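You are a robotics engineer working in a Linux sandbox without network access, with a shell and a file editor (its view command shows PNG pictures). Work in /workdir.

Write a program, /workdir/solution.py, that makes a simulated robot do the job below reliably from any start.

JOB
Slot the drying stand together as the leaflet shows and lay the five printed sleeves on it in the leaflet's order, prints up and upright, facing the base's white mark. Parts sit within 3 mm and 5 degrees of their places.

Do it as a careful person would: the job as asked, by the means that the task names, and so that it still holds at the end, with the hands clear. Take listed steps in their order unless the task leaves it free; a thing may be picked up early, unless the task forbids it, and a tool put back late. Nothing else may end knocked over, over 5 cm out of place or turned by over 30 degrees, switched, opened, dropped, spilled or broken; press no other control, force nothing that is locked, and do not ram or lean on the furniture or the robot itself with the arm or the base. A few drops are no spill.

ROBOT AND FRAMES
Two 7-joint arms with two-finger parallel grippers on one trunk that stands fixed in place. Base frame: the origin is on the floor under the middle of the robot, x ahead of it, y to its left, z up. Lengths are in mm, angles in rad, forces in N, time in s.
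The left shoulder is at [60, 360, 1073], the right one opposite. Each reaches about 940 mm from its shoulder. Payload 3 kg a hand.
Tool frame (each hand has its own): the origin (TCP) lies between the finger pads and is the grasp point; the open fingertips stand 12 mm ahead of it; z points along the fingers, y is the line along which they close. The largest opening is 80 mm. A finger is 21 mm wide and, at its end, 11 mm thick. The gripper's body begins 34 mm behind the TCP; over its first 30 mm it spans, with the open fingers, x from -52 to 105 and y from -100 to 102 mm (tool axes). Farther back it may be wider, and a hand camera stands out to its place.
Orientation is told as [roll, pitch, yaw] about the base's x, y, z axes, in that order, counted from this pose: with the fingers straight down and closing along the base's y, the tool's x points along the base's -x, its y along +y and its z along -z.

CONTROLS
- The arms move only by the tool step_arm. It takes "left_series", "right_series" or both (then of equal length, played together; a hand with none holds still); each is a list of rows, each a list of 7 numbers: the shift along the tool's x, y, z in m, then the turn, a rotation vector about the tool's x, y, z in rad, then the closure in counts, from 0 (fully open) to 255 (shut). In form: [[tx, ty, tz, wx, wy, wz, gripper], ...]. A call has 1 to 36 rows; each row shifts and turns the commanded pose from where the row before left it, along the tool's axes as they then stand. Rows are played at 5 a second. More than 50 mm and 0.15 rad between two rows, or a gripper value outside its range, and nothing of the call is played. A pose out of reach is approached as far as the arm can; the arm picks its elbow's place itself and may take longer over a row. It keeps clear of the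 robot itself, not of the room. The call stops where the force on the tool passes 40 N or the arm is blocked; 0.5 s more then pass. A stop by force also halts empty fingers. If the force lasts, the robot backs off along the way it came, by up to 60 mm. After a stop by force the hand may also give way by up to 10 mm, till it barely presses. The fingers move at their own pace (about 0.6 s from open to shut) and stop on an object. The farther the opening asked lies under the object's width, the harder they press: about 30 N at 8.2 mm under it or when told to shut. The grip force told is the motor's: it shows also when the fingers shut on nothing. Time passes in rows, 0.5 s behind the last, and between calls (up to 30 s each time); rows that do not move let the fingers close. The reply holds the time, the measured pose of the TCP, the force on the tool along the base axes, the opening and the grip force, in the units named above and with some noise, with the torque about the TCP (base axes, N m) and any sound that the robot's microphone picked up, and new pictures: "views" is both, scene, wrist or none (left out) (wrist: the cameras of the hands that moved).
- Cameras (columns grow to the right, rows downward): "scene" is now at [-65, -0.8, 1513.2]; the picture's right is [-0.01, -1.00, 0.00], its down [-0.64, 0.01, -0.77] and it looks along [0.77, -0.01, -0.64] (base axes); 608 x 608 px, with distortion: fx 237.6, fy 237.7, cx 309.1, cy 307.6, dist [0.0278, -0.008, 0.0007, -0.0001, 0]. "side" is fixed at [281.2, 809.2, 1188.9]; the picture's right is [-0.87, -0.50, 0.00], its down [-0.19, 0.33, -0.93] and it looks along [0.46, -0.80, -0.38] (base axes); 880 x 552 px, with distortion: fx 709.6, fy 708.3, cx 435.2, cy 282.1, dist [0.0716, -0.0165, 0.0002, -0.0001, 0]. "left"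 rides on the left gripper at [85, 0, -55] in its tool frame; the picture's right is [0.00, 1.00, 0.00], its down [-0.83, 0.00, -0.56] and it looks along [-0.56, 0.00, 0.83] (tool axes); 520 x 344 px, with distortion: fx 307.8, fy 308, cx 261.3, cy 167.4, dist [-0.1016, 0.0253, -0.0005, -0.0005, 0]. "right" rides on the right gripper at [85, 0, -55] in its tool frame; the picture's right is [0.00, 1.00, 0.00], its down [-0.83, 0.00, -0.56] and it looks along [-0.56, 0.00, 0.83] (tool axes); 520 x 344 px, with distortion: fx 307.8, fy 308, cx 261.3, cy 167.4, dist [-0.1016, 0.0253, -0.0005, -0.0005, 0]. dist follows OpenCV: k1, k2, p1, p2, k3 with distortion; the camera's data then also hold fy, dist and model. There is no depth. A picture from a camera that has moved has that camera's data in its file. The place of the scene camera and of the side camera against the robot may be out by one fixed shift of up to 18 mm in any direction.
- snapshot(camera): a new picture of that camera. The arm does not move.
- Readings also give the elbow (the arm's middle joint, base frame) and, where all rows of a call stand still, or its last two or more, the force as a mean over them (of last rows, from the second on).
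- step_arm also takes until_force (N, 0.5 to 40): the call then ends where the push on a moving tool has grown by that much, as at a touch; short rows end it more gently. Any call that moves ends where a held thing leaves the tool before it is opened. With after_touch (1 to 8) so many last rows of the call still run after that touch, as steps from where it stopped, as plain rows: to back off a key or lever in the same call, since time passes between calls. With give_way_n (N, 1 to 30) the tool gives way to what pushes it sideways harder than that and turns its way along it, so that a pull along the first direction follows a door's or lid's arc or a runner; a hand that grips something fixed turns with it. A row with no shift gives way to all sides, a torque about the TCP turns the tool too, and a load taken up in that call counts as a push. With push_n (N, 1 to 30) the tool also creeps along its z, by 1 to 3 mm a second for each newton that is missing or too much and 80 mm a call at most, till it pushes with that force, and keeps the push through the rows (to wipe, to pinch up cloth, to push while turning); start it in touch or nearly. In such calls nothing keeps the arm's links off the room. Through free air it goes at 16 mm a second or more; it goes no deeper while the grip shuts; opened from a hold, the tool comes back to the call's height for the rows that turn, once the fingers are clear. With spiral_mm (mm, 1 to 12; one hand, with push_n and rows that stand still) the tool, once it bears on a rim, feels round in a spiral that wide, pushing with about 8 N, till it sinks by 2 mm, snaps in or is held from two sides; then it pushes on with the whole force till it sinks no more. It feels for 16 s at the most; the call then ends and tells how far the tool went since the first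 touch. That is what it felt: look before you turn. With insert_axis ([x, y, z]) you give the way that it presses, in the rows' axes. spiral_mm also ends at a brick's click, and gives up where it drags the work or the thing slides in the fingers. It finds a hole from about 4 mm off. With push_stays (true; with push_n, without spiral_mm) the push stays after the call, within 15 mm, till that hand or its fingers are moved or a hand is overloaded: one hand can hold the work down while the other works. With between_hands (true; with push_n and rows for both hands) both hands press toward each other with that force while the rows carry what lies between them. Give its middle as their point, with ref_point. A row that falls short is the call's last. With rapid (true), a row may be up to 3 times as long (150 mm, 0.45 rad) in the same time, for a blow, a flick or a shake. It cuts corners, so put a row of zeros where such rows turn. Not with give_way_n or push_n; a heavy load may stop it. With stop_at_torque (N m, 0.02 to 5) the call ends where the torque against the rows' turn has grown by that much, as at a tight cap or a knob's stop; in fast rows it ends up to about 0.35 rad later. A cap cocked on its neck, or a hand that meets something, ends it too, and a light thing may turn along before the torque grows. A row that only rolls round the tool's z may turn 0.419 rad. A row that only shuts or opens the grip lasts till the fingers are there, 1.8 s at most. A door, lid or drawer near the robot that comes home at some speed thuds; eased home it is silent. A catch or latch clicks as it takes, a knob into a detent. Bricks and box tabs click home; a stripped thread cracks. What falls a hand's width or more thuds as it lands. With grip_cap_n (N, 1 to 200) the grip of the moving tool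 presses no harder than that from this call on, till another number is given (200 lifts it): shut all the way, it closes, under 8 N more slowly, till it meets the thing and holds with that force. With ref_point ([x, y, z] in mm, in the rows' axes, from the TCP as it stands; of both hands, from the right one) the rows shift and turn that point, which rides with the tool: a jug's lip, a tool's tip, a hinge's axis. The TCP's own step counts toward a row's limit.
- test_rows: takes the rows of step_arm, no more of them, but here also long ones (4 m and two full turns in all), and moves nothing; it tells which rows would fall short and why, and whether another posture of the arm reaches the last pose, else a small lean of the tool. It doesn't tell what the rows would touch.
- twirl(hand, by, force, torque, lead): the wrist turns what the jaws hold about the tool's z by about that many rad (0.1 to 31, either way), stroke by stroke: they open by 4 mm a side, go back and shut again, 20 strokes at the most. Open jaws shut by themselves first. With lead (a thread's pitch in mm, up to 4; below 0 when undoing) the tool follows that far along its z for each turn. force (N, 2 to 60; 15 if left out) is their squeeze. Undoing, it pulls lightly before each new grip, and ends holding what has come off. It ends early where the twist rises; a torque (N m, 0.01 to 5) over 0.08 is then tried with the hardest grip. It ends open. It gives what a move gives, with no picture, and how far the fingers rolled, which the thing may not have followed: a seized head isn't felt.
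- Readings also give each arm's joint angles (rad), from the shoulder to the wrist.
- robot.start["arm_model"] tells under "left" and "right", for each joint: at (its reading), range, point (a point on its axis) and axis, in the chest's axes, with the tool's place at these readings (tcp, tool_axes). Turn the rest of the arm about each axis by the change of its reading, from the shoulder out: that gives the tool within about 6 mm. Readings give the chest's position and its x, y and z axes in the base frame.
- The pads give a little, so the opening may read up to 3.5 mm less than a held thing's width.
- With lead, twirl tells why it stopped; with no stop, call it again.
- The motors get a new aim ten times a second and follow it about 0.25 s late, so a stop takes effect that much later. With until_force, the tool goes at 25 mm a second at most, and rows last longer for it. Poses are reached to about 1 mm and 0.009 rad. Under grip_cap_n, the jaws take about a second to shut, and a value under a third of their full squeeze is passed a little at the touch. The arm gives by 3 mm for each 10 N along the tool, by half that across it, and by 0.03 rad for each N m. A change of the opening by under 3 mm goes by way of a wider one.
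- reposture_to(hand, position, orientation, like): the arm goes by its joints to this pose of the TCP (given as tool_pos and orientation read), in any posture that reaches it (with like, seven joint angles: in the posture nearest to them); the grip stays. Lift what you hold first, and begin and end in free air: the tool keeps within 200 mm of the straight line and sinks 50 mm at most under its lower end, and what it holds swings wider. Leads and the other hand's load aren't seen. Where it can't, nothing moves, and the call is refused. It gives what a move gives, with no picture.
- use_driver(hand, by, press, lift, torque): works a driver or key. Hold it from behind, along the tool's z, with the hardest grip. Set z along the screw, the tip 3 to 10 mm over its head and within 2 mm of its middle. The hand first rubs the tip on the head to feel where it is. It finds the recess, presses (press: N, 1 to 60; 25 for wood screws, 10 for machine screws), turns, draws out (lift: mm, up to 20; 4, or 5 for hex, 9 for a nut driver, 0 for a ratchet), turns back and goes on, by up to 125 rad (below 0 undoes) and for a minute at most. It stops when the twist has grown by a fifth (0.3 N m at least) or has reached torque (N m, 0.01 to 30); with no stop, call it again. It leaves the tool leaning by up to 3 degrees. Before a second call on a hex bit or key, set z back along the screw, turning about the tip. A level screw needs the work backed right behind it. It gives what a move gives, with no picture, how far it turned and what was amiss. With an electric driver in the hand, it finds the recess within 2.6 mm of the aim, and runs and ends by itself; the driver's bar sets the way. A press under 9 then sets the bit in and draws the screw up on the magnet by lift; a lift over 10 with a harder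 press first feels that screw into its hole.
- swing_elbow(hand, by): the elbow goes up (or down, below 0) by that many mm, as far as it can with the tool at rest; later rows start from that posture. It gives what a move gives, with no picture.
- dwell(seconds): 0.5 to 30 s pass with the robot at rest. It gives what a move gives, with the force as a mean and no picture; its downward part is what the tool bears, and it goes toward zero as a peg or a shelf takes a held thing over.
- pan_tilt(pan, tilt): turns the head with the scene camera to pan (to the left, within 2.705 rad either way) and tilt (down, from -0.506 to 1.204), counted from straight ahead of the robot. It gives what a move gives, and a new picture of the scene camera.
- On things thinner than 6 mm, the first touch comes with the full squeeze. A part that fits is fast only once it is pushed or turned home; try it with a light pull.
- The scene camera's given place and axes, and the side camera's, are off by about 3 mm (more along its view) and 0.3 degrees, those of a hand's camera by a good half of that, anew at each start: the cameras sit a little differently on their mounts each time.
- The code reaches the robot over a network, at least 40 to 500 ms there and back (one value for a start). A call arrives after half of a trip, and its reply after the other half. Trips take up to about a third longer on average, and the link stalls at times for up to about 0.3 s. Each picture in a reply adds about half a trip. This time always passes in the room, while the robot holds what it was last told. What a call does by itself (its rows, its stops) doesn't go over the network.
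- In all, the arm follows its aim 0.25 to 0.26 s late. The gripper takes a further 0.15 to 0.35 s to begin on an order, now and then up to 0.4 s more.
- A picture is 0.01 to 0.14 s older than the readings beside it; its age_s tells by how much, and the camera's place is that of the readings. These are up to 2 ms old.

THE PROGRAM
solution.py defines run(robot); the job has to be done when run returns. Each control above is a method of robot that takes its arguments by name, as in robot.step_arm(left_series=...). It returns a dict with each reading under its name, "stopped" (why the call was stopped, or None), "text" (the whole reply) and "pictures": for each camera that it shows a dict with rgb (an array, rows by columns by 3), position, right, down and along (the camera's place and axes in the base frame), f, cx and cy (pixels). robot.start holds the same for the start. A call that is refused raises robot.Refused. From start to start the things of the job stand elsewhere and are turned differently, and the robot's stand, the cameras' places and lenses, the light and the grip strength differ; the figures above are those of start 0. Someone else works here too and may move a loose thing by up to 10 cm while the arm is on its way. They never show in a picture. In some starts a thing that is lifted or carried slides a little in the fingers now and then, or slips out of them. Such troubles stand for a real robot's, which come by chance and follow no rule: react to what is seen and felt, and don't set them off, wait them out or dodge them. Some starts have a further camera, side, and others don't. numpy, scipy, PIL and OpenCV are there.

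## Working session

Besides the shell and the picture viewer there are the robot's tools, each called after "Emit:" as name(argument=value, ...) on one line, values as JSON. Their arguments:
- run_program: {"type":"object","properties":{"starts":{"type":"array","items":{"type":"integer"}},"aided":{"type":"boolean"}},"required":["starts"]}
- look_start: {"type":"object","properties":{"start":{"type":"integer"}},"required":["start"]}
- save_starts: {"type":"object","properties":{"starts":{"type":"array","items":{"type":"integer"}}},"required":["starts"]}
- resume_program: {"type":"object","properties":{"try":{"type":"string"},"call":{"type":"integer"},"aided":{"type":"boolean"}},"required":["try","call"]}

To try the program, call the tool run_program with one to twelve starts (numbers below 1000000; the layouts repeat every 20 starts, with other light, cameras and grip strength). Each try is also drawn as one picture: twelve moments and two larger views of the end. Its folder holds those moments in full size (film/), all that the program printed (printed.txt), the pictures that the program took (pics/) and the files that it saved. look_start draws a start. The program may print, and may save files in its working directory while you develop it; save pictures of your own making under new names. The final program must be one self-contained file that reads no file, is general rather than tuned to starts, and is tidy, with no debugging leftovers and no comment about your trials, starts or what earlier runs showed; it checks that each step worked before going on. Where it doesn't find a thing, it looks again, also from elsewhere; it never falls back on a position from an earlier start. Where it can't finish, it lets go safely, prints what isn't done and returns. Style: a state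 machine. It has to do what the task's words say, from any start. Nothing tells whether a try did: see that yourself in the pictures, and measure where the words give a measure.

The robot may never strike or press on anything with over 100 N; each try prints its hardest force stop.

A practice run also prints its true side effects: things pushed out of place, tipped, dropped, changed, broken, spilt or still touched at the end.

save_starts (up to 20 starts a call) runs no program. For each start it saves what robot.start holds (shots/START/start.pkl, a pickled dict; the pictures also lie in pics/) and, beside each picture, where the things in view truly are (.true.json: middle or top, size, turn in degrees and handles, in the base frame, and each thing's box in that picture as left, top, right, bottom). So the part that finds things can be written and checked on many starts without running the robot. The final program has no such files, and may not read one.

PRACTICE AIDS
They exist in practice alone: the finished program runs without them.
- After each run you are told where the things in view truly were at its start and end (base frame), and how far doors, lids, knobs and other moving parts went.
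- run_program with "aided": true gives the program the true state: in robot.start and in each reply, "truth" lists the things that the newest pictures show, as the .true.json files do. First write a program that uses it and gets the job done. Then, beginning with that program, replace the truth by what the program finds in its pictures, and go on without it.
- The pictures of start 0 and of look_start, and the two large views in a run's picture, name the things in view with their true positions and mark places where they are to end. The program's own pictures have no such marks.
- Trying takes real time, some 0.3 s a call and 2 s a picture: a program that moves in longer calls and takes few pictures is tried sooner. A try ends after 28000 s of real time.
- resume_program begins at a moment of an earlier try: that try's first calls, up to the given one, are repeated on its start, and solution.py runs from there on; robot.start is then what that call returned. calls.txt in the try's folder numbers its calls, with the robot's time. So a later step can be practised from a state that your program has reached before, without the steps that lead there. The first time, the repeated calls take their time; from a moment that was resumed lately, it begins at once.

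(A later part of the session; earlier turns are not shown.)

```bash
    """Yields where the fingers can take a part: a frame on its surface, the width and height of what comes
    between them, and the depths that the TCP may go to."""
    shape = part.shape
    if shape is SLEEVE:
        for x in (0, 16, -15, 31, -30, 46, -45):
            yield shift(x, 0, 3), 44.0, 3.0, (-1.5, -4, -7.5)
    elif edgewise:
        face = np.sign(part.pose[2, 1])
        for x in (72, -78, 126, -126, 22, -28) if shape is RAIL else (48, -48, 80, -80, 115, -115):
            bottom, top = shape.section(x, 16)
            frame = shift(x, face * SLAT_THICKNESS / 2, (bottom + top) / 2) @ turn("x", -face * np.pi / 2)
            yield frame, top - bottom, SLAT_THICKNESS, (0, -4.5, -7)
    else:
        for x in VALLEYS[:-1] - 17 if shape is RAIL else range(-45, 46, 15):
            yield shift(x, 0, shape.section(x, 16)[1]), SLAT_THICKNESS, 24.0, (10, 7, 4, 0)


def grips(part, edgewise=False, askew=True):
    """The ways to take a part: a slat by its faces or edgewise, a sleeve by its long edges."""
    found = []
    for site, span, height, depths in grip_sites(part, edgewise):
        rights_it = span < height
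        upright = np.degrees(np.arctan2(-(part.pose @ site)[2, 1], (part.pose @ site)[2, 2]))
        limit = (40 if rights_it else 16) * askew
        rolls = np.unique(4 * np.round(np.clip([0, -8, 8, upright / 2, upright], -limit, limit) / 4))
        for depth, tilt, roll, flip in itertools.product(depths, (0, -7, 7, -14, 14, -21, 21), rolls, (0, np.pi)):
            sine, cosine = np.sin(np.radians(abs(roll))), np.cos(np.radians(roll))
            overlap = 12 + depth - (0 if rights_it else span / 2 * sine)
            stance = turn("y", np.radians(tilt)) @ turn("z", flip) @ FINGERS_DOWN
            tool = site @ shift(z=-depth) @ turn("x", np.radians(roll)) @ stance
            # A sleeve is best taken with a ring of its print under the hand's camera.
            off_centre = abs(site[0, 3] - (16 if part.shape is SLEEVE and tool[0, 0] > 0 else 0))
            if overlap > 3 and (part.pose @ tool)[2, 2] < -0.45:
                found.append(Grip(0.4 * off_centre + abs(tilt) + 1.5 * abs(roll) - 2 * depth, tool,
                                  site @ shift(z=-depth) @ stance if rights_it else tool, span,
                                  span * cosine + height * sine + (6 if rights_it else 9), overlap))
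    return found


def fits_in(bench, hand, tool, width, part):
    """Whether the hand has room at a pose, where only its fingers may touch the part or the table."""
    solids = gripper(tool, width)
    lowest = [solid.points[:, 2].min() - bench.table for solid in solids]
    return (min(lowest[:2]) > -2 and min(lowest[2:]) > 22 and gap(solids[2:], [part]) > 2
            and gap(solids, bench.besides(part)) > 1.2 and bench.roomy(hand, tool, tool[:3, 3]))


def strain(hand, tools):
    """A cost for poses near the limits of the arm; infinite beyond them."""
    slack = min(hand.slack(raised(tool, by)) for tool in tools for by in (0, 110))
    spins = [abs(hand.attitude(tool)[0] + hand.side * np.pi / 4) for tool in tools]
    return 0.3 * max(30 - slack, 0) + sum(spins) if slack > 0 else np.inf


def takings(bench, hand, part, choice, vary):
    """Yields the grips with which a hand can get at a part, the best first; vary shuffles that order somewhat."""
    costs = np.array([grip.cost + strain(hand, [part.pose @ grip.tool]) for grip in choice])
    for index in np.argsort(costs + vary * np.random.rand(len(costs)))[:np.isfinite(costs).sum()]:
        if fits_in(bench, hand, part.pose @ choice[index].tool, choice[index].width, part):
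            yield choice[index]


def deliveries(bench, hand, part, place, giver=(), vary=0):
    """Yields the plans by which a hand takes a part to a place; giver: the solids of a hand that holds it out."""
    for grip in takings(bench, hand, part, grips(part, askew=not giver), vary):
        if gap(gripper(part.pose @ grip.tool, grip.width), giver) > 8:
            rests = [part.at(bench.base.pose @ let_go_pose(goal, part.shape)) for goal in place.poses]
            for cost, index in sorted((strain(hand, [rest.pose @ grip.held]), index) for index, rest in enumerate(rests)):
                solids = gripper(rests[index].pose @ grip.held, grip.span + 9)
                if np.isfinite(cost) and gap(solids, bench.besides(part)) > 1.2:
                    yield Plan(hand, grip, place, place.poses[index])


def passes(bench, hand, part, places, vary=0):
    """Yields the plans by which a hand takes a slat that lies flat and holds it out for the other hand."""
    for grip in itertools.islice(takings(bench, hand, part, grips(part, edgewise=True), vary), 12):
        for lean in (45, 60):
            frame = bench.level(bench.base.middle, 175) @ turn("x", -hand.side * np.radians(lean))
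            turned = max((frame @ turn("z", spin) @ FINGERS_DOWN @ inverse(grip.held) for spin in (0, np.pi)),
                         key=lambda place: place[2, 2])
            offer = pose(turned[:3, :3], frame[:3, 3]) @ shift(*-part.shape.middle)
            giver, before = gripper(offer @ grip.held, grip.width), part.pose
            part.pose = offer
            works = hand.slack(offer @ grip.held) > 0 and any(
                next(deliveries(bench, bench.other(hand), part, place, giver), None) for place in places)
            part.pose = before
            if works:
                yield Plan(hand, grip, None, inverse(bench.base.pose) @ offer)


def first_in_reach(bench, part, plans):
    """The first of these plans that the arm confirms it can follow."""
    for plan in itertools.islice(plans, 12):
        ends = part.pose @ plan.grip.tool, bench.base.pose @ let_go_pose(plan.goal, part.shape) @ plan.grip.held
        bench.park(bench.other(plan.hand))
        if plan.hand.can_follow([raised(tool, by) for tool in ends for by in (110, 0, 110)]):
            debug.say("plan", part.name, plan.hand.name, "pass" if plan.place is None else "", "grip", plan.grip.tool[:3, 3].round(1), plan.grip.tool[:3, :3][:, [0, 2]].T.round(2).tolist(), round(plan.grip.width), "slack", [round(plan.hand.slack(t)) for t in ends])  # dbg
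            return plan
    return None


def plan_watch(bench, hand, tools):
    """Poses from which the other hand sees this one's part well while it works at the given poses, the best first."""
    watcher, options = bench.other(hand), []
    target = raised(tools[0] @ hand.hold, 20) @ shift(*hand.load.shape.middle)
    enough = (0, 0.1, 0.75) if hand.load.shape is SLEEVE else (0, 0.5, 0)
    busy = np.vstack([hand.balls(tool) for tool in tools])
    for azimuth, elevation, distance in itertools.product(np.radians(range(-180, 180, 15)), (32, 42, 55), (260, 310, 380)):
        tool = vantage(target[:3, 3], azimuth, np.radians(elevation), distance)
        if bench.roomy(watcher, tool, target[:3, 3]) and ball_gap(watcher.balls(tool), busy) > 45:
            squareness = np.minimum(np.abs((tool @ CAMERA)[:3, 2] @ tools[0][:3, :3]), enough).sum()
            options.append((distance / 400 - 3 * squareness + apart(tool, watcher.home)[0] / 500, tool))
    return [tool for _, tool in sorted(options, key=lambda option: option[0])]


def plan_shove(bench, part, way):
    """How shut fingers best press on a part to drag it by a horizontal way, or None."""
    options = []
    for hand, x, lean, spin in itertools.product(bench.hands, (0, -50, 50), (0, 15, 30), range(0, 360, 30)):
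        spot = apply(part.pose, part.shape.middle + [x, 0, 0])
        column = spot + np.outer(np.arange(0, 40, 0.5), UP)
        tip = shift(*column[np.argmax(part.distance(column) > 0)]) @ turn("z", hand.bearing(spot))
        tool = tip @ turn("y", -np.radians(lean)) @ turn("z", np.radians(spin)) @ FINGERS_DOWN @ shift(z=-12)
        options.append((abs(x) + lean + strain(hand, [tool, shift(*way) @ tool]), Shove(hand, part, tool, way)))
    for cost, shove in sorted(options, key=lambda option: option[0]):
        tools = [shift(*way * share) @ shove.tool for share in (0, 0.5, 1)]
        if np.isfinite(cost) and all(fits_in(bench, shove.hand, raised(tool, 3), 0, part) for tool in tools):
            bench.park(bench.other(shove.hand))
            if shove.hand.can_follow([raised(tools[0], 110), *tools]):
                return shove
    return None


def plan_clearing(bench, part, vary):
    """A shove that brings a part to where a hand can take it, or first gets another part out of its way."""
    start, along = part.pose, unit(part.pose[:3, 0] * [1, 1, 0])
    ways = [length * way for way in (along, -along, np.cross(along, UP), -np.cross(along, UP)) for length in (30, 50, 70, 95)]
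    for way in sorted(ways, key=lambda way: np.linalg.norm(way) + 0.3 * way[0] + vary * np.random.rand()):
        swept = [part.at(shift(*way * share + 3 * UP) @ start) for share in (0.33, 0.67, 1)]
        struck = [thing for thing in bench.besides(part) if gap(swept, [thing]) < -1]
        if any(thing not in bench.loose or thing.shape is not SLEEVE for thing in struck):
            continue
        # The part is tried out at its new place, with what lies in its way moved along.
        for body in [part] + struck:
            body.pose = shift(*way) @ body.pose
        choice = grips(part, askew=False) + (grips(part, edgewise=True, askew=False) if part.name in SLATS else [])
        works = any(next(takings(bench, hand, part, choice, 0), None) for hand in bench.hands)
        for body in [part] + struck:
            body.pose = shift(*-way) @ body.pose
        shove = works and plan_shove(bench, max([part] + struck, key=lambda body: body.middle @ way), way)
        if shove:
            return shove
    return None


def needed_draw(hand, base, places):
    """How far the stand has to come toward the robot for a hand to reach these places."""
    def in_reach(place, draw):
        rests = [Body(place.name, place.shape, shift(-draw) @ base @ goal) for goal in place.poses]
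        return any(hand.slack(rest.pose @ grip.held) > 8 for rest in rests for grip in grips(rest, askew=False)
                   if grip.overlap > 18)

    return next((draw for draw in range(0, 100, 15) if all(in_reach(place, draw) for place in places)), 0)


EOF
cat > src/h_job.py <<'EOF'
# ---------------------------------------------------------------------------- the job

State = Enum("State", "SURVEY CALIBRATE READ CHOOSE FIND PLAN SHOVE PICK CARRY ALIGN SEAT CHECK REVIEW RECOVER LEAVE DONE")
HEAD_LOOKS = ((0.0, 0.75), (0.3, 0.8), (-0.3, 0.8), (0.0, 0.55), (0.0, 1.0))
PATIENCE = 12


class Job:
    """Each state is a method that does its step, checks it and returns the next state."""

    def __init__(self, robot):
        self.bench = Bench(robot)
        self.places = []
        self.part = self.route = self.push = None
        self.origin = None    # where the part in hand was picked up
        self.lost = None      # a part whose pose is not known any more, and the spots where it may be
        self.drawn = 0.0      # how far the stand has been drawn toward the robot
        self.setbacks = 0

    def run(self):
        state = State.SURVEY
        while state is not State.DONE:
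            debug.state(self, state)  # dbg
            try:
                state = getattr(self, state.name.lower())()
            except (Setback, self.bench.robot.Refused) as setback:
                print(f"{state.name.lower()}: {setback}")
                debug.say("SETBACK", setback)  # dbg
                self.setbacks += 1
                state = State.DONE if state is State.LEAVE else State.RECOVER if self.setbacks < PATIENCE else State.LEAVE
        missing = [place.name for place in self.places if place.part is None] if self.places else ["everything"]
        print("not done: " + ", ".join(missing) if missing else "all done")

    @property
    def step(self):
        """The empty places of the leaflet's first unfinished step."""
        empty = [place for place in self.places if place.part is None]
        return [place for place in empty if place.name == empty[0].name]

    @property
    def goal(self):
        """Where the part is to be let go."""
        return self.bench.base.pose @ let_go_pose(self.route.goal, self.part.shape)

    def tool_over_goal(self, height):
        return raised(self.goal, height) @ inverse(self.route.hand.hold)

    def lose(self, part, *spots):
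        self.bench.loose.remove(part)
        self.lost = part, spots or [part.middle]

    def survey(self):
        for pan, tilt in HEAD_LOOKS:
            view = self.bench.overview(pan, tilt)
            if self.bench.spot_base(view) and self.bench.spot_leaflet(view):
                return State.READ if self.places else State.CALIBRATE
        raise Setback("the base and the leaflet are not to be seen")

    def calibrate(self):
        if not self.bench.calibrate():
            raise Setback("the hands' views of the base do not agree")
        return State.READ

    def read(self):
        order = self.bench.read_leaflet()
        if not order:
            raise Setback("the leaflet cannot be read")
        self.places, self.setbacks = slat_places() + sleeve_places(order), 0
        return State.CHOOSE

    def choose(self):
        """Ticks off what sits in its place and turns to the next step."""
        bench = self.bench
        for place, part in itertools.product(self.step, list(bench.loose)):
            if place.takes(bench.base, part):
                part.pose, place.part, self.setbacks = place.nearest_pose(bench.base, part), part, 0
                bench.loose.remove(part)
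                bench.fixed.append(part)
                return State.CHOOSE
        if not self.step:
            return State.REVIEW
        return State.PLAN if not self.lost and self.waiting() else State.FIND

    def waiting(self):
        return [part for part in self.bench.loose if part.name == self.step[0].name]

    def find(self):
        bench, name = self.bench, self.step[0].name
        if self.lost:
            part, spots = self.lost
            if any(bench.seek(part, spot) for spot in spots):
                self.lost = None
                return State.CHOOSE
        for spot in bench.hints(name, bench.overview(*HEAD_LOOKS[self.setbacks % len(HEAD_LOOKS)])):
            found = bench.inspect(name, spot)
            middle = np.mean([part.middle for part in found] or [spot], axis=0)
            if np.linalg.norm(middle - spot) > 50:
                bench.inspect(name, middle)
            if self.waiting():
                self.lost = None
                return State.CHOOSE
        raise Setback(f"no {name} is to be seen")

    def plan(self):
        bench, vary = self.bench, 8 * self.setbacks
        part = self.part = min(self.waiting(), key=lambda part: np.linalg.norm(part.middle - bench.base.middle))
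        miss = self.step[0].miss(bench.base, part)
        if part.shape is SLEEVE and np.linalg.norm(miss[1:3]) < 2 and np.linalg.norm(miss[3:]) < 0.07:
            self.push = plan_shove(bench, part, -miss[0] * unit(part.pose[:3, 0] * [1, 1, 0]))
            if self.push and self.setbacks < 4:
                return State.SHOVE
        giver = next((hand for hand in bench.hands if hand.load is part), None)
        hands = [bench.other(giver)] if giver else bench.nearest_first(part.middle)
        solids = gripper(giver.tool, giver.opening + 9) if giver else []
        options = [deliveries(bench, hand, part, place, solids, vary) for hand in hands
                   for place in sorted(self.step, key=lambda place: -np.linalg.norm(
                       place.nearest_pose(bench.base, part)[:3, 3] - hand.shoulder))]
        if part.name in SLATS and not giver:
            options += [passes(bench, hand, part, self.step, vary) for hand in hands]
        for plans in options:
            route = first_in_reach(bench, part, plans)
            if route:
                self.route = route
                return State.PICK
        self.push = None if giver else plan_clearing(bench, part, vary)
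        if not self.push:
            raise Setback(f"the {part.name} cannot be taken to its place")
        return State.SHOVE

    def shove(self):
        hand, part, tool, way = self.push
        debug.say("shove", hand.name, part.name, way.round(1), debug.ps(tool))  # dbg
        hand.width = 0
        self.setbacks += 1
        self.bench.travel(hand, raised(tool, 25))
        self.lose(part, part.middle + way)
        if not hand.feel(raised(tool, -12), 3):
            raise Setback(f"the {part.name} is not under the fingers")
        hand.play(hand.path([shift(*way) @ hand.aim], 6), push_n=4, insert_axis=list(-hand.aim[2, :3]))
        hand.move(raised(hand.aim, 30), stride=10)
        part.pose = shift(*way) @ part.pose
        return State.FIND if self.setbacks < PATIENCE else State.LEAVE

    def pick(self):
        bench, part, (hand, grip, _, _) = self.bench, self.part, self.route
        giver = bench.other(hand) if bench.other(hand).load is part else None
        hand.width = grip.width
        if giver:
            bench.park(hand)
            hand.move(part.pose @ grip.tool @ shift(z=-140))
        bench.travel(hand, part.pose @ grip.tool @ shift(z=-60))
        view = bench.look(hand)
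        found, share = best_fit([view], part, [part.pose], [1, 1, 0.5, 0.01, 0.003, 0.01], bench.besides(part), (4, 3, 2))
        debug.say("pick", part.name, debug.ps(found.pose), round(share, 2))  # dbg
        debug.show("pick", [view], [found], bench.besides(part))  # dbg
        if share < 0.5:
            if not giver:
                self.lose(part)
            raise Setback(f"the {part.name} is not where it was")
        part.pose = found.pose
        tool = part.pose @ grip.tool
        hand.settle(tool @ shift(z=-grip.overlap - 4), within=1.0)
        if hand.feel(tool, 5) and apply(inverse(hand.tool), tool[:3, 3])[2] > grip.overlap - 2:
            raise Setback(f"the fingers have met something beside the {part.name}")
        hand.grasp(part, grip)
        if not hand.holding:
            raise Setback(f"the fingers have missed the {part.name}")
        if giver:
            giver.release(giver.opening + 12)
            giver.move(giver.aim @ shift(z=-30), giver.aim @ shift(z=-130), stride=15)
        else:
            self.origin = found.pose
            hand.move(raised(hand.aim, 25), stride=8)
        return State.CARRY

    def carry(self):
        """Takes the part over its goal, and the other hand to where it can watch."""
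        bench, (hand, _, place, _) = self.bench, self.route
        tools = [self.tool_over_goal(height) for height in ((0, 110, place.depth + HOVER) if place else (0,))]
        bench.travel(hand, tools[-1])
        watcher = bench.other(hand)
        watcher.width = 80
        for tool in plan_watch(bench, hand, tools)[self.setbacks:]:
            stations = bench.route(watcher, tool)
            if not bench.crowded(watcher, stations) and watcher.can_follow(stations):
                watcher.move(*stations)
                return State.ALIGN
        raise Setback("the other hand finds no place to watch from")

    def align(self):
        bench, part, hand = self.bench, self.part, self.route.hand
        views = [bench.look(bench.other(hand)), bench.look(hand)]
        debug.dump("align", views, part=part)  # dbg
        if not hand.holding or not bench.measure_hold(hand, views):
            raise Setback(f"the {part.name} is not to be made out in the fingers")
        if self.route.place is None:
            debug.show("offer", views, [part], bench.besides(part))  # dbg
            return State.PLAN
        before = bench.base.pose
        if not bench.follow_stand(views):
            raise Setback("the base is not to be made out")
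        debug.show("align", views, [part, bench.base], bench.besides(part))  # dbg
        return State.SEAT if apart(before, bench.base.pose)[0] < 8 else State.CARRY

    def seat(self):
        part, (hand, grip, place, _) = self.part, self.route
        if hand.feel(self.tool_over_goal(place.depth + 4), 5, stride=5):
            raise Setback(f"the {part.name} has met something above its place")
        hand.settle(self.tool_over_goal(place.depth + 3), within=0.8)
        debug.say("over", debug.tw(inverse(self.goal) @ part.pose))  # dbg
        hand.feel(self.tool_over_goal(0.3 if part.shape is SLEEVE else -2.5), 4 if part.shape is SLEEVE else 8)
        debug.say("down", debug.tw(inverse(self.goal) @ part.pose))  # dbg
        if part.pose[2, 3] - self.goal[2, 3] > 3 and part.shape is not SLEEVE and hand.holding:
            hand.play([hand.aim] * 4, push_n=10, spiral_mm=2.5, insert_axis=list(-hand.aim[2, :3]))
            debug.say("spiral", debug.tw(inverse(self.goal) @ part.pose))  # dbg
        if part.pose[2, 3] - self.goal[2, 3] > 3 and hand.holding:
            raise Setback(f"the {part.name} does not go in")
        if part.name in SLATS and hand.holding:
            self.draw_stand(hand)
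        hand.release(grip.span + (9 if part.shape is SLEEVE else 6))
        hand.move(hand.aim @ shift(z=-25), stride=10)
        return State.CHECK

    def draw_stand(self, hand):
        """By a slat just seated, draws the stand nearer while places are out of reach, and then puts it back."""
        bench = self.bench
        empty = [place for place in self.places if place.part is None and place.name in SLATS]
        change = needed_draw(hand, shift(self.drawn) @ bench.base.pose, empty) - self.drawn
        if change:
            debug.say("draw", change)  # dbg
            watcher = bench.other(hand)
            watcher.move(raised(shift(-max(change, 0)) @ watcher.aim, 20))
            self.drawn += change
            bench.move_stand(shift(-change) @ bench.base.pose)
            hand.move(shift(-change) @ hand.aim, stride=5)

    def check(self):
        bench, part, (hand, _, place, goal) = self.bench, self.part, self.route
        hand.width = 80
        hand.move(raised(hand.aim, 85))
        views = [bench.look(bench.other(hand)), bench.look(hand)]
        released, part.pose = part.pose, bench.base.pose @ goal
        bench.follow_stand(views)
        debug.dump("check", views, part=part)  # dbg
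        found, share = best_fit(views, part, [bench.base.pose @ goal, released], [3, 3, 3, 0.05, 0.03, 0.03],
                                bench.besides(part), reaches=(5, 4, 3, 2, 2))
        part.pose = found.pose
        debug.say("check", part.name, debug.tw(from_twist(place.miss(bench.base, part))), round(share, 2))  # dbg
        debug.show("check", views, [part, bench.base], bench.things)  # dbg
        if share < 0.6 or not place.takes(bench.base, part):
            self.lose(part)
            raise Setback(f"the {part.name} is not seen to sit in its place")
        return State.CHOOSE

    def review(self):
        """Looks the finished stand over, and takes up again whatever has come out of its place."""
        bench = self.bench
        views = bench.views_of(bench.level(bench.base.middle, 45)[:3, 3], 3)
        if not bench.follow_stand(views):
            raise Setback("the stand is not to be made out")
        debug.dump("review", views)  # dbg
        for place in self.places:
            part = place.part
            found, share = best_fit(views, part, [part.pose], [2, 2, 2, 0.03, 0.02, 0.02], bench.besides(part))
            debug.say("review", part.name, debug.tw(from_twist(place.miss(bench.base, found))), round(share, 2), round(agreement(views, found, bench.besides(part))[1]))  # dbg
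            if gone(views, found, bench.besides(part)) or (share > 0.7 and not place.takes(bench.base, found)):
                bench.fixed.remove(part)
                place.part, self.lost = None, (part, [part.middle])
                raise Setback(f"the {part.name} has come out of its place")
        return State.LEAVE

    def recover(self):
        """Backs the hands away from the work and takes the job up where it can go on."""
        bench, part = self.bench, self.part
        holder = next((hand for hand in bench.hands if hand.holding), None)
        for hand in bench.hands:
            if hand is not holder:
                if hand.load is not None and holder is None and part in bench.loose:
                    # A fall is noticed a little late, so the part lies rather back along its way.
                    back = (self.origin[:3, 3] if self.origin is not None else part.middle) - part.middle
                    self.lose(part, *[part.middle + unit(back) * min(by, np.linalg.norm(back)) for by in (100, 260, -30)])
                hand.release(min(max(hand.width, hand.opening + 6), 80))
                if apart(hand.tool, hand.home)[0] > 20:
                    hand.move(hand.aim @ shift(z=-35), stride=10)
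        if holder is None:
            return State.CHOOSE if self.places else State.SURVEY
        if holder is not self.route.hand:
            self.route = Plan(holder, None, None, inverse(bench.base.pose) @ part.pose)
        else:
            holder.move(raised(holder.aim, 30), stride=10)
        bench.park(bench.other(holder))
        return State.CARRY

    def leave(self):
        """Puts a part that is still held back where it came from, and takes the hands away."""
        for hand in self.bench.hands:
            if hand.holding:
                tool = self.origin @ inverse(hand.hold)
                self.bench.travel(hand, raised(tool, 30))
                hand.feel(raised(tool, -3), 4)
            hand.release(min(max(hand.width, hand.opening + 6), 80))
        for hand in self.bench.hands:
            self.bench.park(hand)
        return State.DONE


def run(robot):
    debug.begin(robot)  # dbg
    Job(robot).run()
EOF
cat > /tmp/e4.py <<'EOF'
import sys; sys.path.insert(0,'dev')
from ed import *
sub('z_debug.py','''{job.place.name if job.place else ''}''','''{job.step[0].name if job.step else ''}''',
"        s.job = job\n","        s.job = job; s.now = state\n        if state is State.CARRY: s.fresh = True\n",
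"                r = f(**k); s.calls += 1\n","""                if name == 'step_arm': s.sabotage(k)
                r = f(**k); s.calls += 1
                for h in ('left', 'right'):
                    if h + '_elbow' in r and abs(r[h + '_elbow'][1]) > s.wide + 10: s.wide = abs(r[h + '_elbow'][1]); s.say('  ELBOW', h, r[h + '_elbow'])
""",
"    true = []; seen = {}\n","""    true = []; seen = {}; wide = 400; fresh = False; rng = None; DROP = 0.0; dropped = None
    def sabotage(s, k):
        if not s.DROP or s.now is not State.CARRY or not s.fresh: return
        if s.rng is None: s.rng = np.random.default_rng(int(abs(s.robot.start['left_tool_pos'][0] * 10 + s.robot.start['right_force'][0] * 1000))); s.dropped = set(); s.first = s.rng.integers(0, 9)
        hand = s.job.route.hand; rows = k.get(hand.name + '_series'); n = len(s.job.bench.fixed)
        if not rows or len(rows) < 5: return
        s.fresh = False
        if n < s.first or n in s.dropped or (s.dropped and s.rng.random() > s.DROP): return
        s.dropped.add(n); at = int(s.rng.integers(0, len(rows) - 2)); s.say('INJECT', s.job.part.name, at, len(rows))
        rows += [[0.] * 6 + rows[0][6:] for _ in range(6)]
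        for row in rows[at:at + 3]: row[6] = max(int((80 - hand.opening - 5) * 255 / 80), 0)
        del rows[at + 7:]
    def dump(s, tag, views, part=None, spot=None):
        if not s.f: return
        import pickle
        b = s.job.bench; P = lambda bodies: [(x.name, x.pose) for x in bodies]
        pics = [({k: v for k, v in w.picture.items() if k != 'rgb'}, cv2.imencode('.png', np.uint8(w.picture['rgb']))[1], [h.mount for h in b.hands].index(w.mount), P(w.blockers)) for w in views]
        pickle.dump(dict(pics=pics, readings={k: v for k, v in b.hands[0].readings.items() if k != 'pictures'}, base=b.base.pose, leaflet=b.leaflet.pose, fixed=P(b.fixed), loose=P(b.loose),
                         hands=[(h.mount.bias, h.mount.seat, h.hold, h.span, h.width, h.load is not None) for h in b.hands], part=part and (part.name, part.pose), spot=spot, truth=s.true), open(f'd{s.calls:04d}_{tag}.pkl', 'wb'))
""")
EOF
python3 /tmp/e4.py; cat >> dev/dv.py <<'EOF'

class FakeRobot:
    Refused=KeyError
    def __init__(s,r): s.start=r
    def test_rows(s,**k): return {'text':'every row is in reach'}
def restore(path):
    D=pickle.load(open(path,'rb')); b=Bench(FakeRobot(D['readings'])); b.park=lambda h:None
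    SH=dict(SLATS,finger=FINGER,palm=PALM,wrist=WRIST,box=HAND_BOX,camera=HAND_CAMERA)
    B=lambda L:[Body(n,SH.get(n,SLEEVE),p) for n,p in L]
    b.base.pose=D['base']; b.leaflet=Body('leaflet',LEAFLET,D['leaflet']); b.fixed=B(D['fixed']); b.loose=B(D['loose'])
    part=None
    if D['part']: part=next((p for p in b.loose if np.allclose(p.pose,D['part'][1])),B([D['part']])[0])
    for h,(bias,seat,hold,span,width,load) in zip(b.hands,D['hands']):
        h.mount.bias,h.mount.seat,h.hold,h.span,h.width=bias,seat,hold,span,width; h.load=part if load else None
    views=[View(dict(p,rgb=cv2.imdecode(png,1)),b.hands[m].mount,B(bl)) for p,png,m,bl in D['pics']]
    debug.true=D['truth']; debug.save=lambda tag,im:Image.fromarray(im).save('/workdir/dev/m.png')
    return b,views,part,D
EOF
cat > dev/feas.py <<'EOF'
import sys,time; sys.path.insert(0,'dev')
from dv import *
debug.say=lambda *a:None
def world(s):
    T=truths(s); job=Job(FakeRobot(pickle.load(open(f'/workdir/shots/{s}/start.pkl','rb')))); b=job.bench; b.park=lambda h:None
    for t in T:
        n=t['name']; P=shift(*t['centre'][:2])@turn('z',np.radians(t.get('yaw') or 0))
        if n=='stand base': b.base.pose=shift(z=767)@P
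        for k in SLATS:
            if k in n: b.loose.append(Body(k,SLATS[k],shift(z=747.8)@P))
        if 'printed' in n: b.loose.append(Body(n.split()[0],SLEEVE,shift(z=758)@P))
    job.places=slat_places()+sleeve_places('blue red purple green orange'.split())
    return job,b
if __name__=='__main__':
  for s in map(int,sys.argv[1:]):
    job,b=world(s); out=[]; t0=time.time()
    while job.choose() is not State.REVIEW:
        if job.choose() is State.CHOOSE: continue
        if not job.step: break
        try: st=job.plan()
        except Setback as e: out.append('XX'); break
        if st is State.SHOVE: p=job.push; p.part.pose=shift(*p.way)@p.part.pose; out.append(f'shove {p.part.name} {p.way.round()}'); continue
        r=job.route; g=r.grip.tool
        out.append(f"{r.hand.name[0]}{g[0,3]:.0f}/{np.degrees(np.arcsin(g[0,2])):.0f}/{np.degrees(np.arcsin(g[1,2])):.0f}:{r.hand.slack(b.base.pose@let_go_pose(r.goal,job.part.shape)@g):.0f}")
        if job.part.name in SLATS:
            ch=needed_draw(r.hand,shift(job.drawn)@b.base.pose,[p for p in job.places if p.part is None and p.name in SLATS])-job.drawn
            if ch: job.drawn+=ch; b.move_stand(shift(-ch)@b.base.pose); out.append(f'draw{ch}')
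        job.part.pose=b.base.pose@r.goal
    print(s,f'{time.time()-t0:.0f}s',' '.join(out),flush=True)
EOF
python3 dev/build.py && (timeout 500 python3 dev/feas.py 0 1 18 > /tmp/f1 2>&1 &  timeout 500 python3 dev/feas.py 6 4 12 16 > /tmp/f2 2>&1; wait); cat /tmp/f1 /tmp/f2
```

```text
1614 lines
0 23s l-30/0/0:6 draw75.0 l0/0/0:91 l0/0/0:132 l18/-0/0:39 l18/-0/0:164 l-30/14/0:2 l0/0/0:208 draw-75.0 r16/-0/0:8 r16/-0/0:34 XX
1 8s l0/0/0:197 l0/0/0:190 l0/0/0:117 l18/0/0:223 l18/0/0:162 l0/0/0:191 l0/0/0:118 r16/-0/0:216 r16/-0/0:216 r16/-0/0:183 r16/21/-7:164 r16/-0/0:97
18 8s l0/0/0:107 l0/0/0:196 l0/0/0:188 l18/0/0:177 l18/0/0:148 l0/0/0:126 l0/0/0:219 r0/0/0:146 r0/0/0:108 r0/0/0:69 r0/0/0:28 r0/0/-8:12
6 9s l-45/7/0:5 l0/0/0:68 l0/0/0:154 l18/0/0:21 l18/0/0:85 l15/0/0:12 l0/0/0:123 r16/-0/0:51 r16/-0/0:94 r16/-0/0:136 r16/-0/0:177 r16/-0/0:216
4 8s l0/0/0:38 l0/0/0:129 l0/0/0:218 l18/0/0:84 l18/0/0:141 l0/0/0:66 l0/0/0:175 r16/-0/0:9 r16/-0/0:50 r16/-0/0:90 r16/-0/0:129 r16/-0/0:167
12 8s l0/0/0:128 l0/0/0:221 l0/0/0:157 l18/0/0:180 l18/0/0:228 l0/0/0:164 l0/0/0:210 r16/-0/0:42 r16/-0/0:79 r16/-0/0:114 r16/-0/0:147 r16/-0/0:177
16 8s l0/0/0:203 l0/0/0:183 l0/0/0:109 l18/0/0:231 l18/0/0:156 l0/0/0:200 l0/0/0:113 r16/-0/0:192 r16/-0/0:228 r16/-0/0:196 r16/14/-8:172 r16/-0/0:108
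```

```bash
cd /workdir && wc -l src/*.py && ls dev runs | head -120
```

```text
   17 src/a_head.py
   54 src/b_geometry.py
  183 src/c_shapes.py
  236 src/d_vision.py
  174 src/e_hand.py
  337 src/f_bench.py
  220 src/g_plan.py
  309 src/h_job.py
   84 src/z_debug.py
 1614 total
dev:
build.py
cam.py
dv.py
ed.py
exp.py
feas.py
leaf.png
lib0.py
m.png
m2.png
mont.py
scenes0.png
scenes1.png
sides0.png
sides1.png
st.py

runs:
002_start14
003_start14
004_start14
005_start14
006_start14
007_start13
007_start18
007_start2
007_start7
008_start14
009_start14
010_start14
010_start2
011_start21
011_start22
011_start23
011_start24
011_start25
011_start26
011_start27
011_start28
011_start29
011_start30
011_start31
011_start38
012_start28
```

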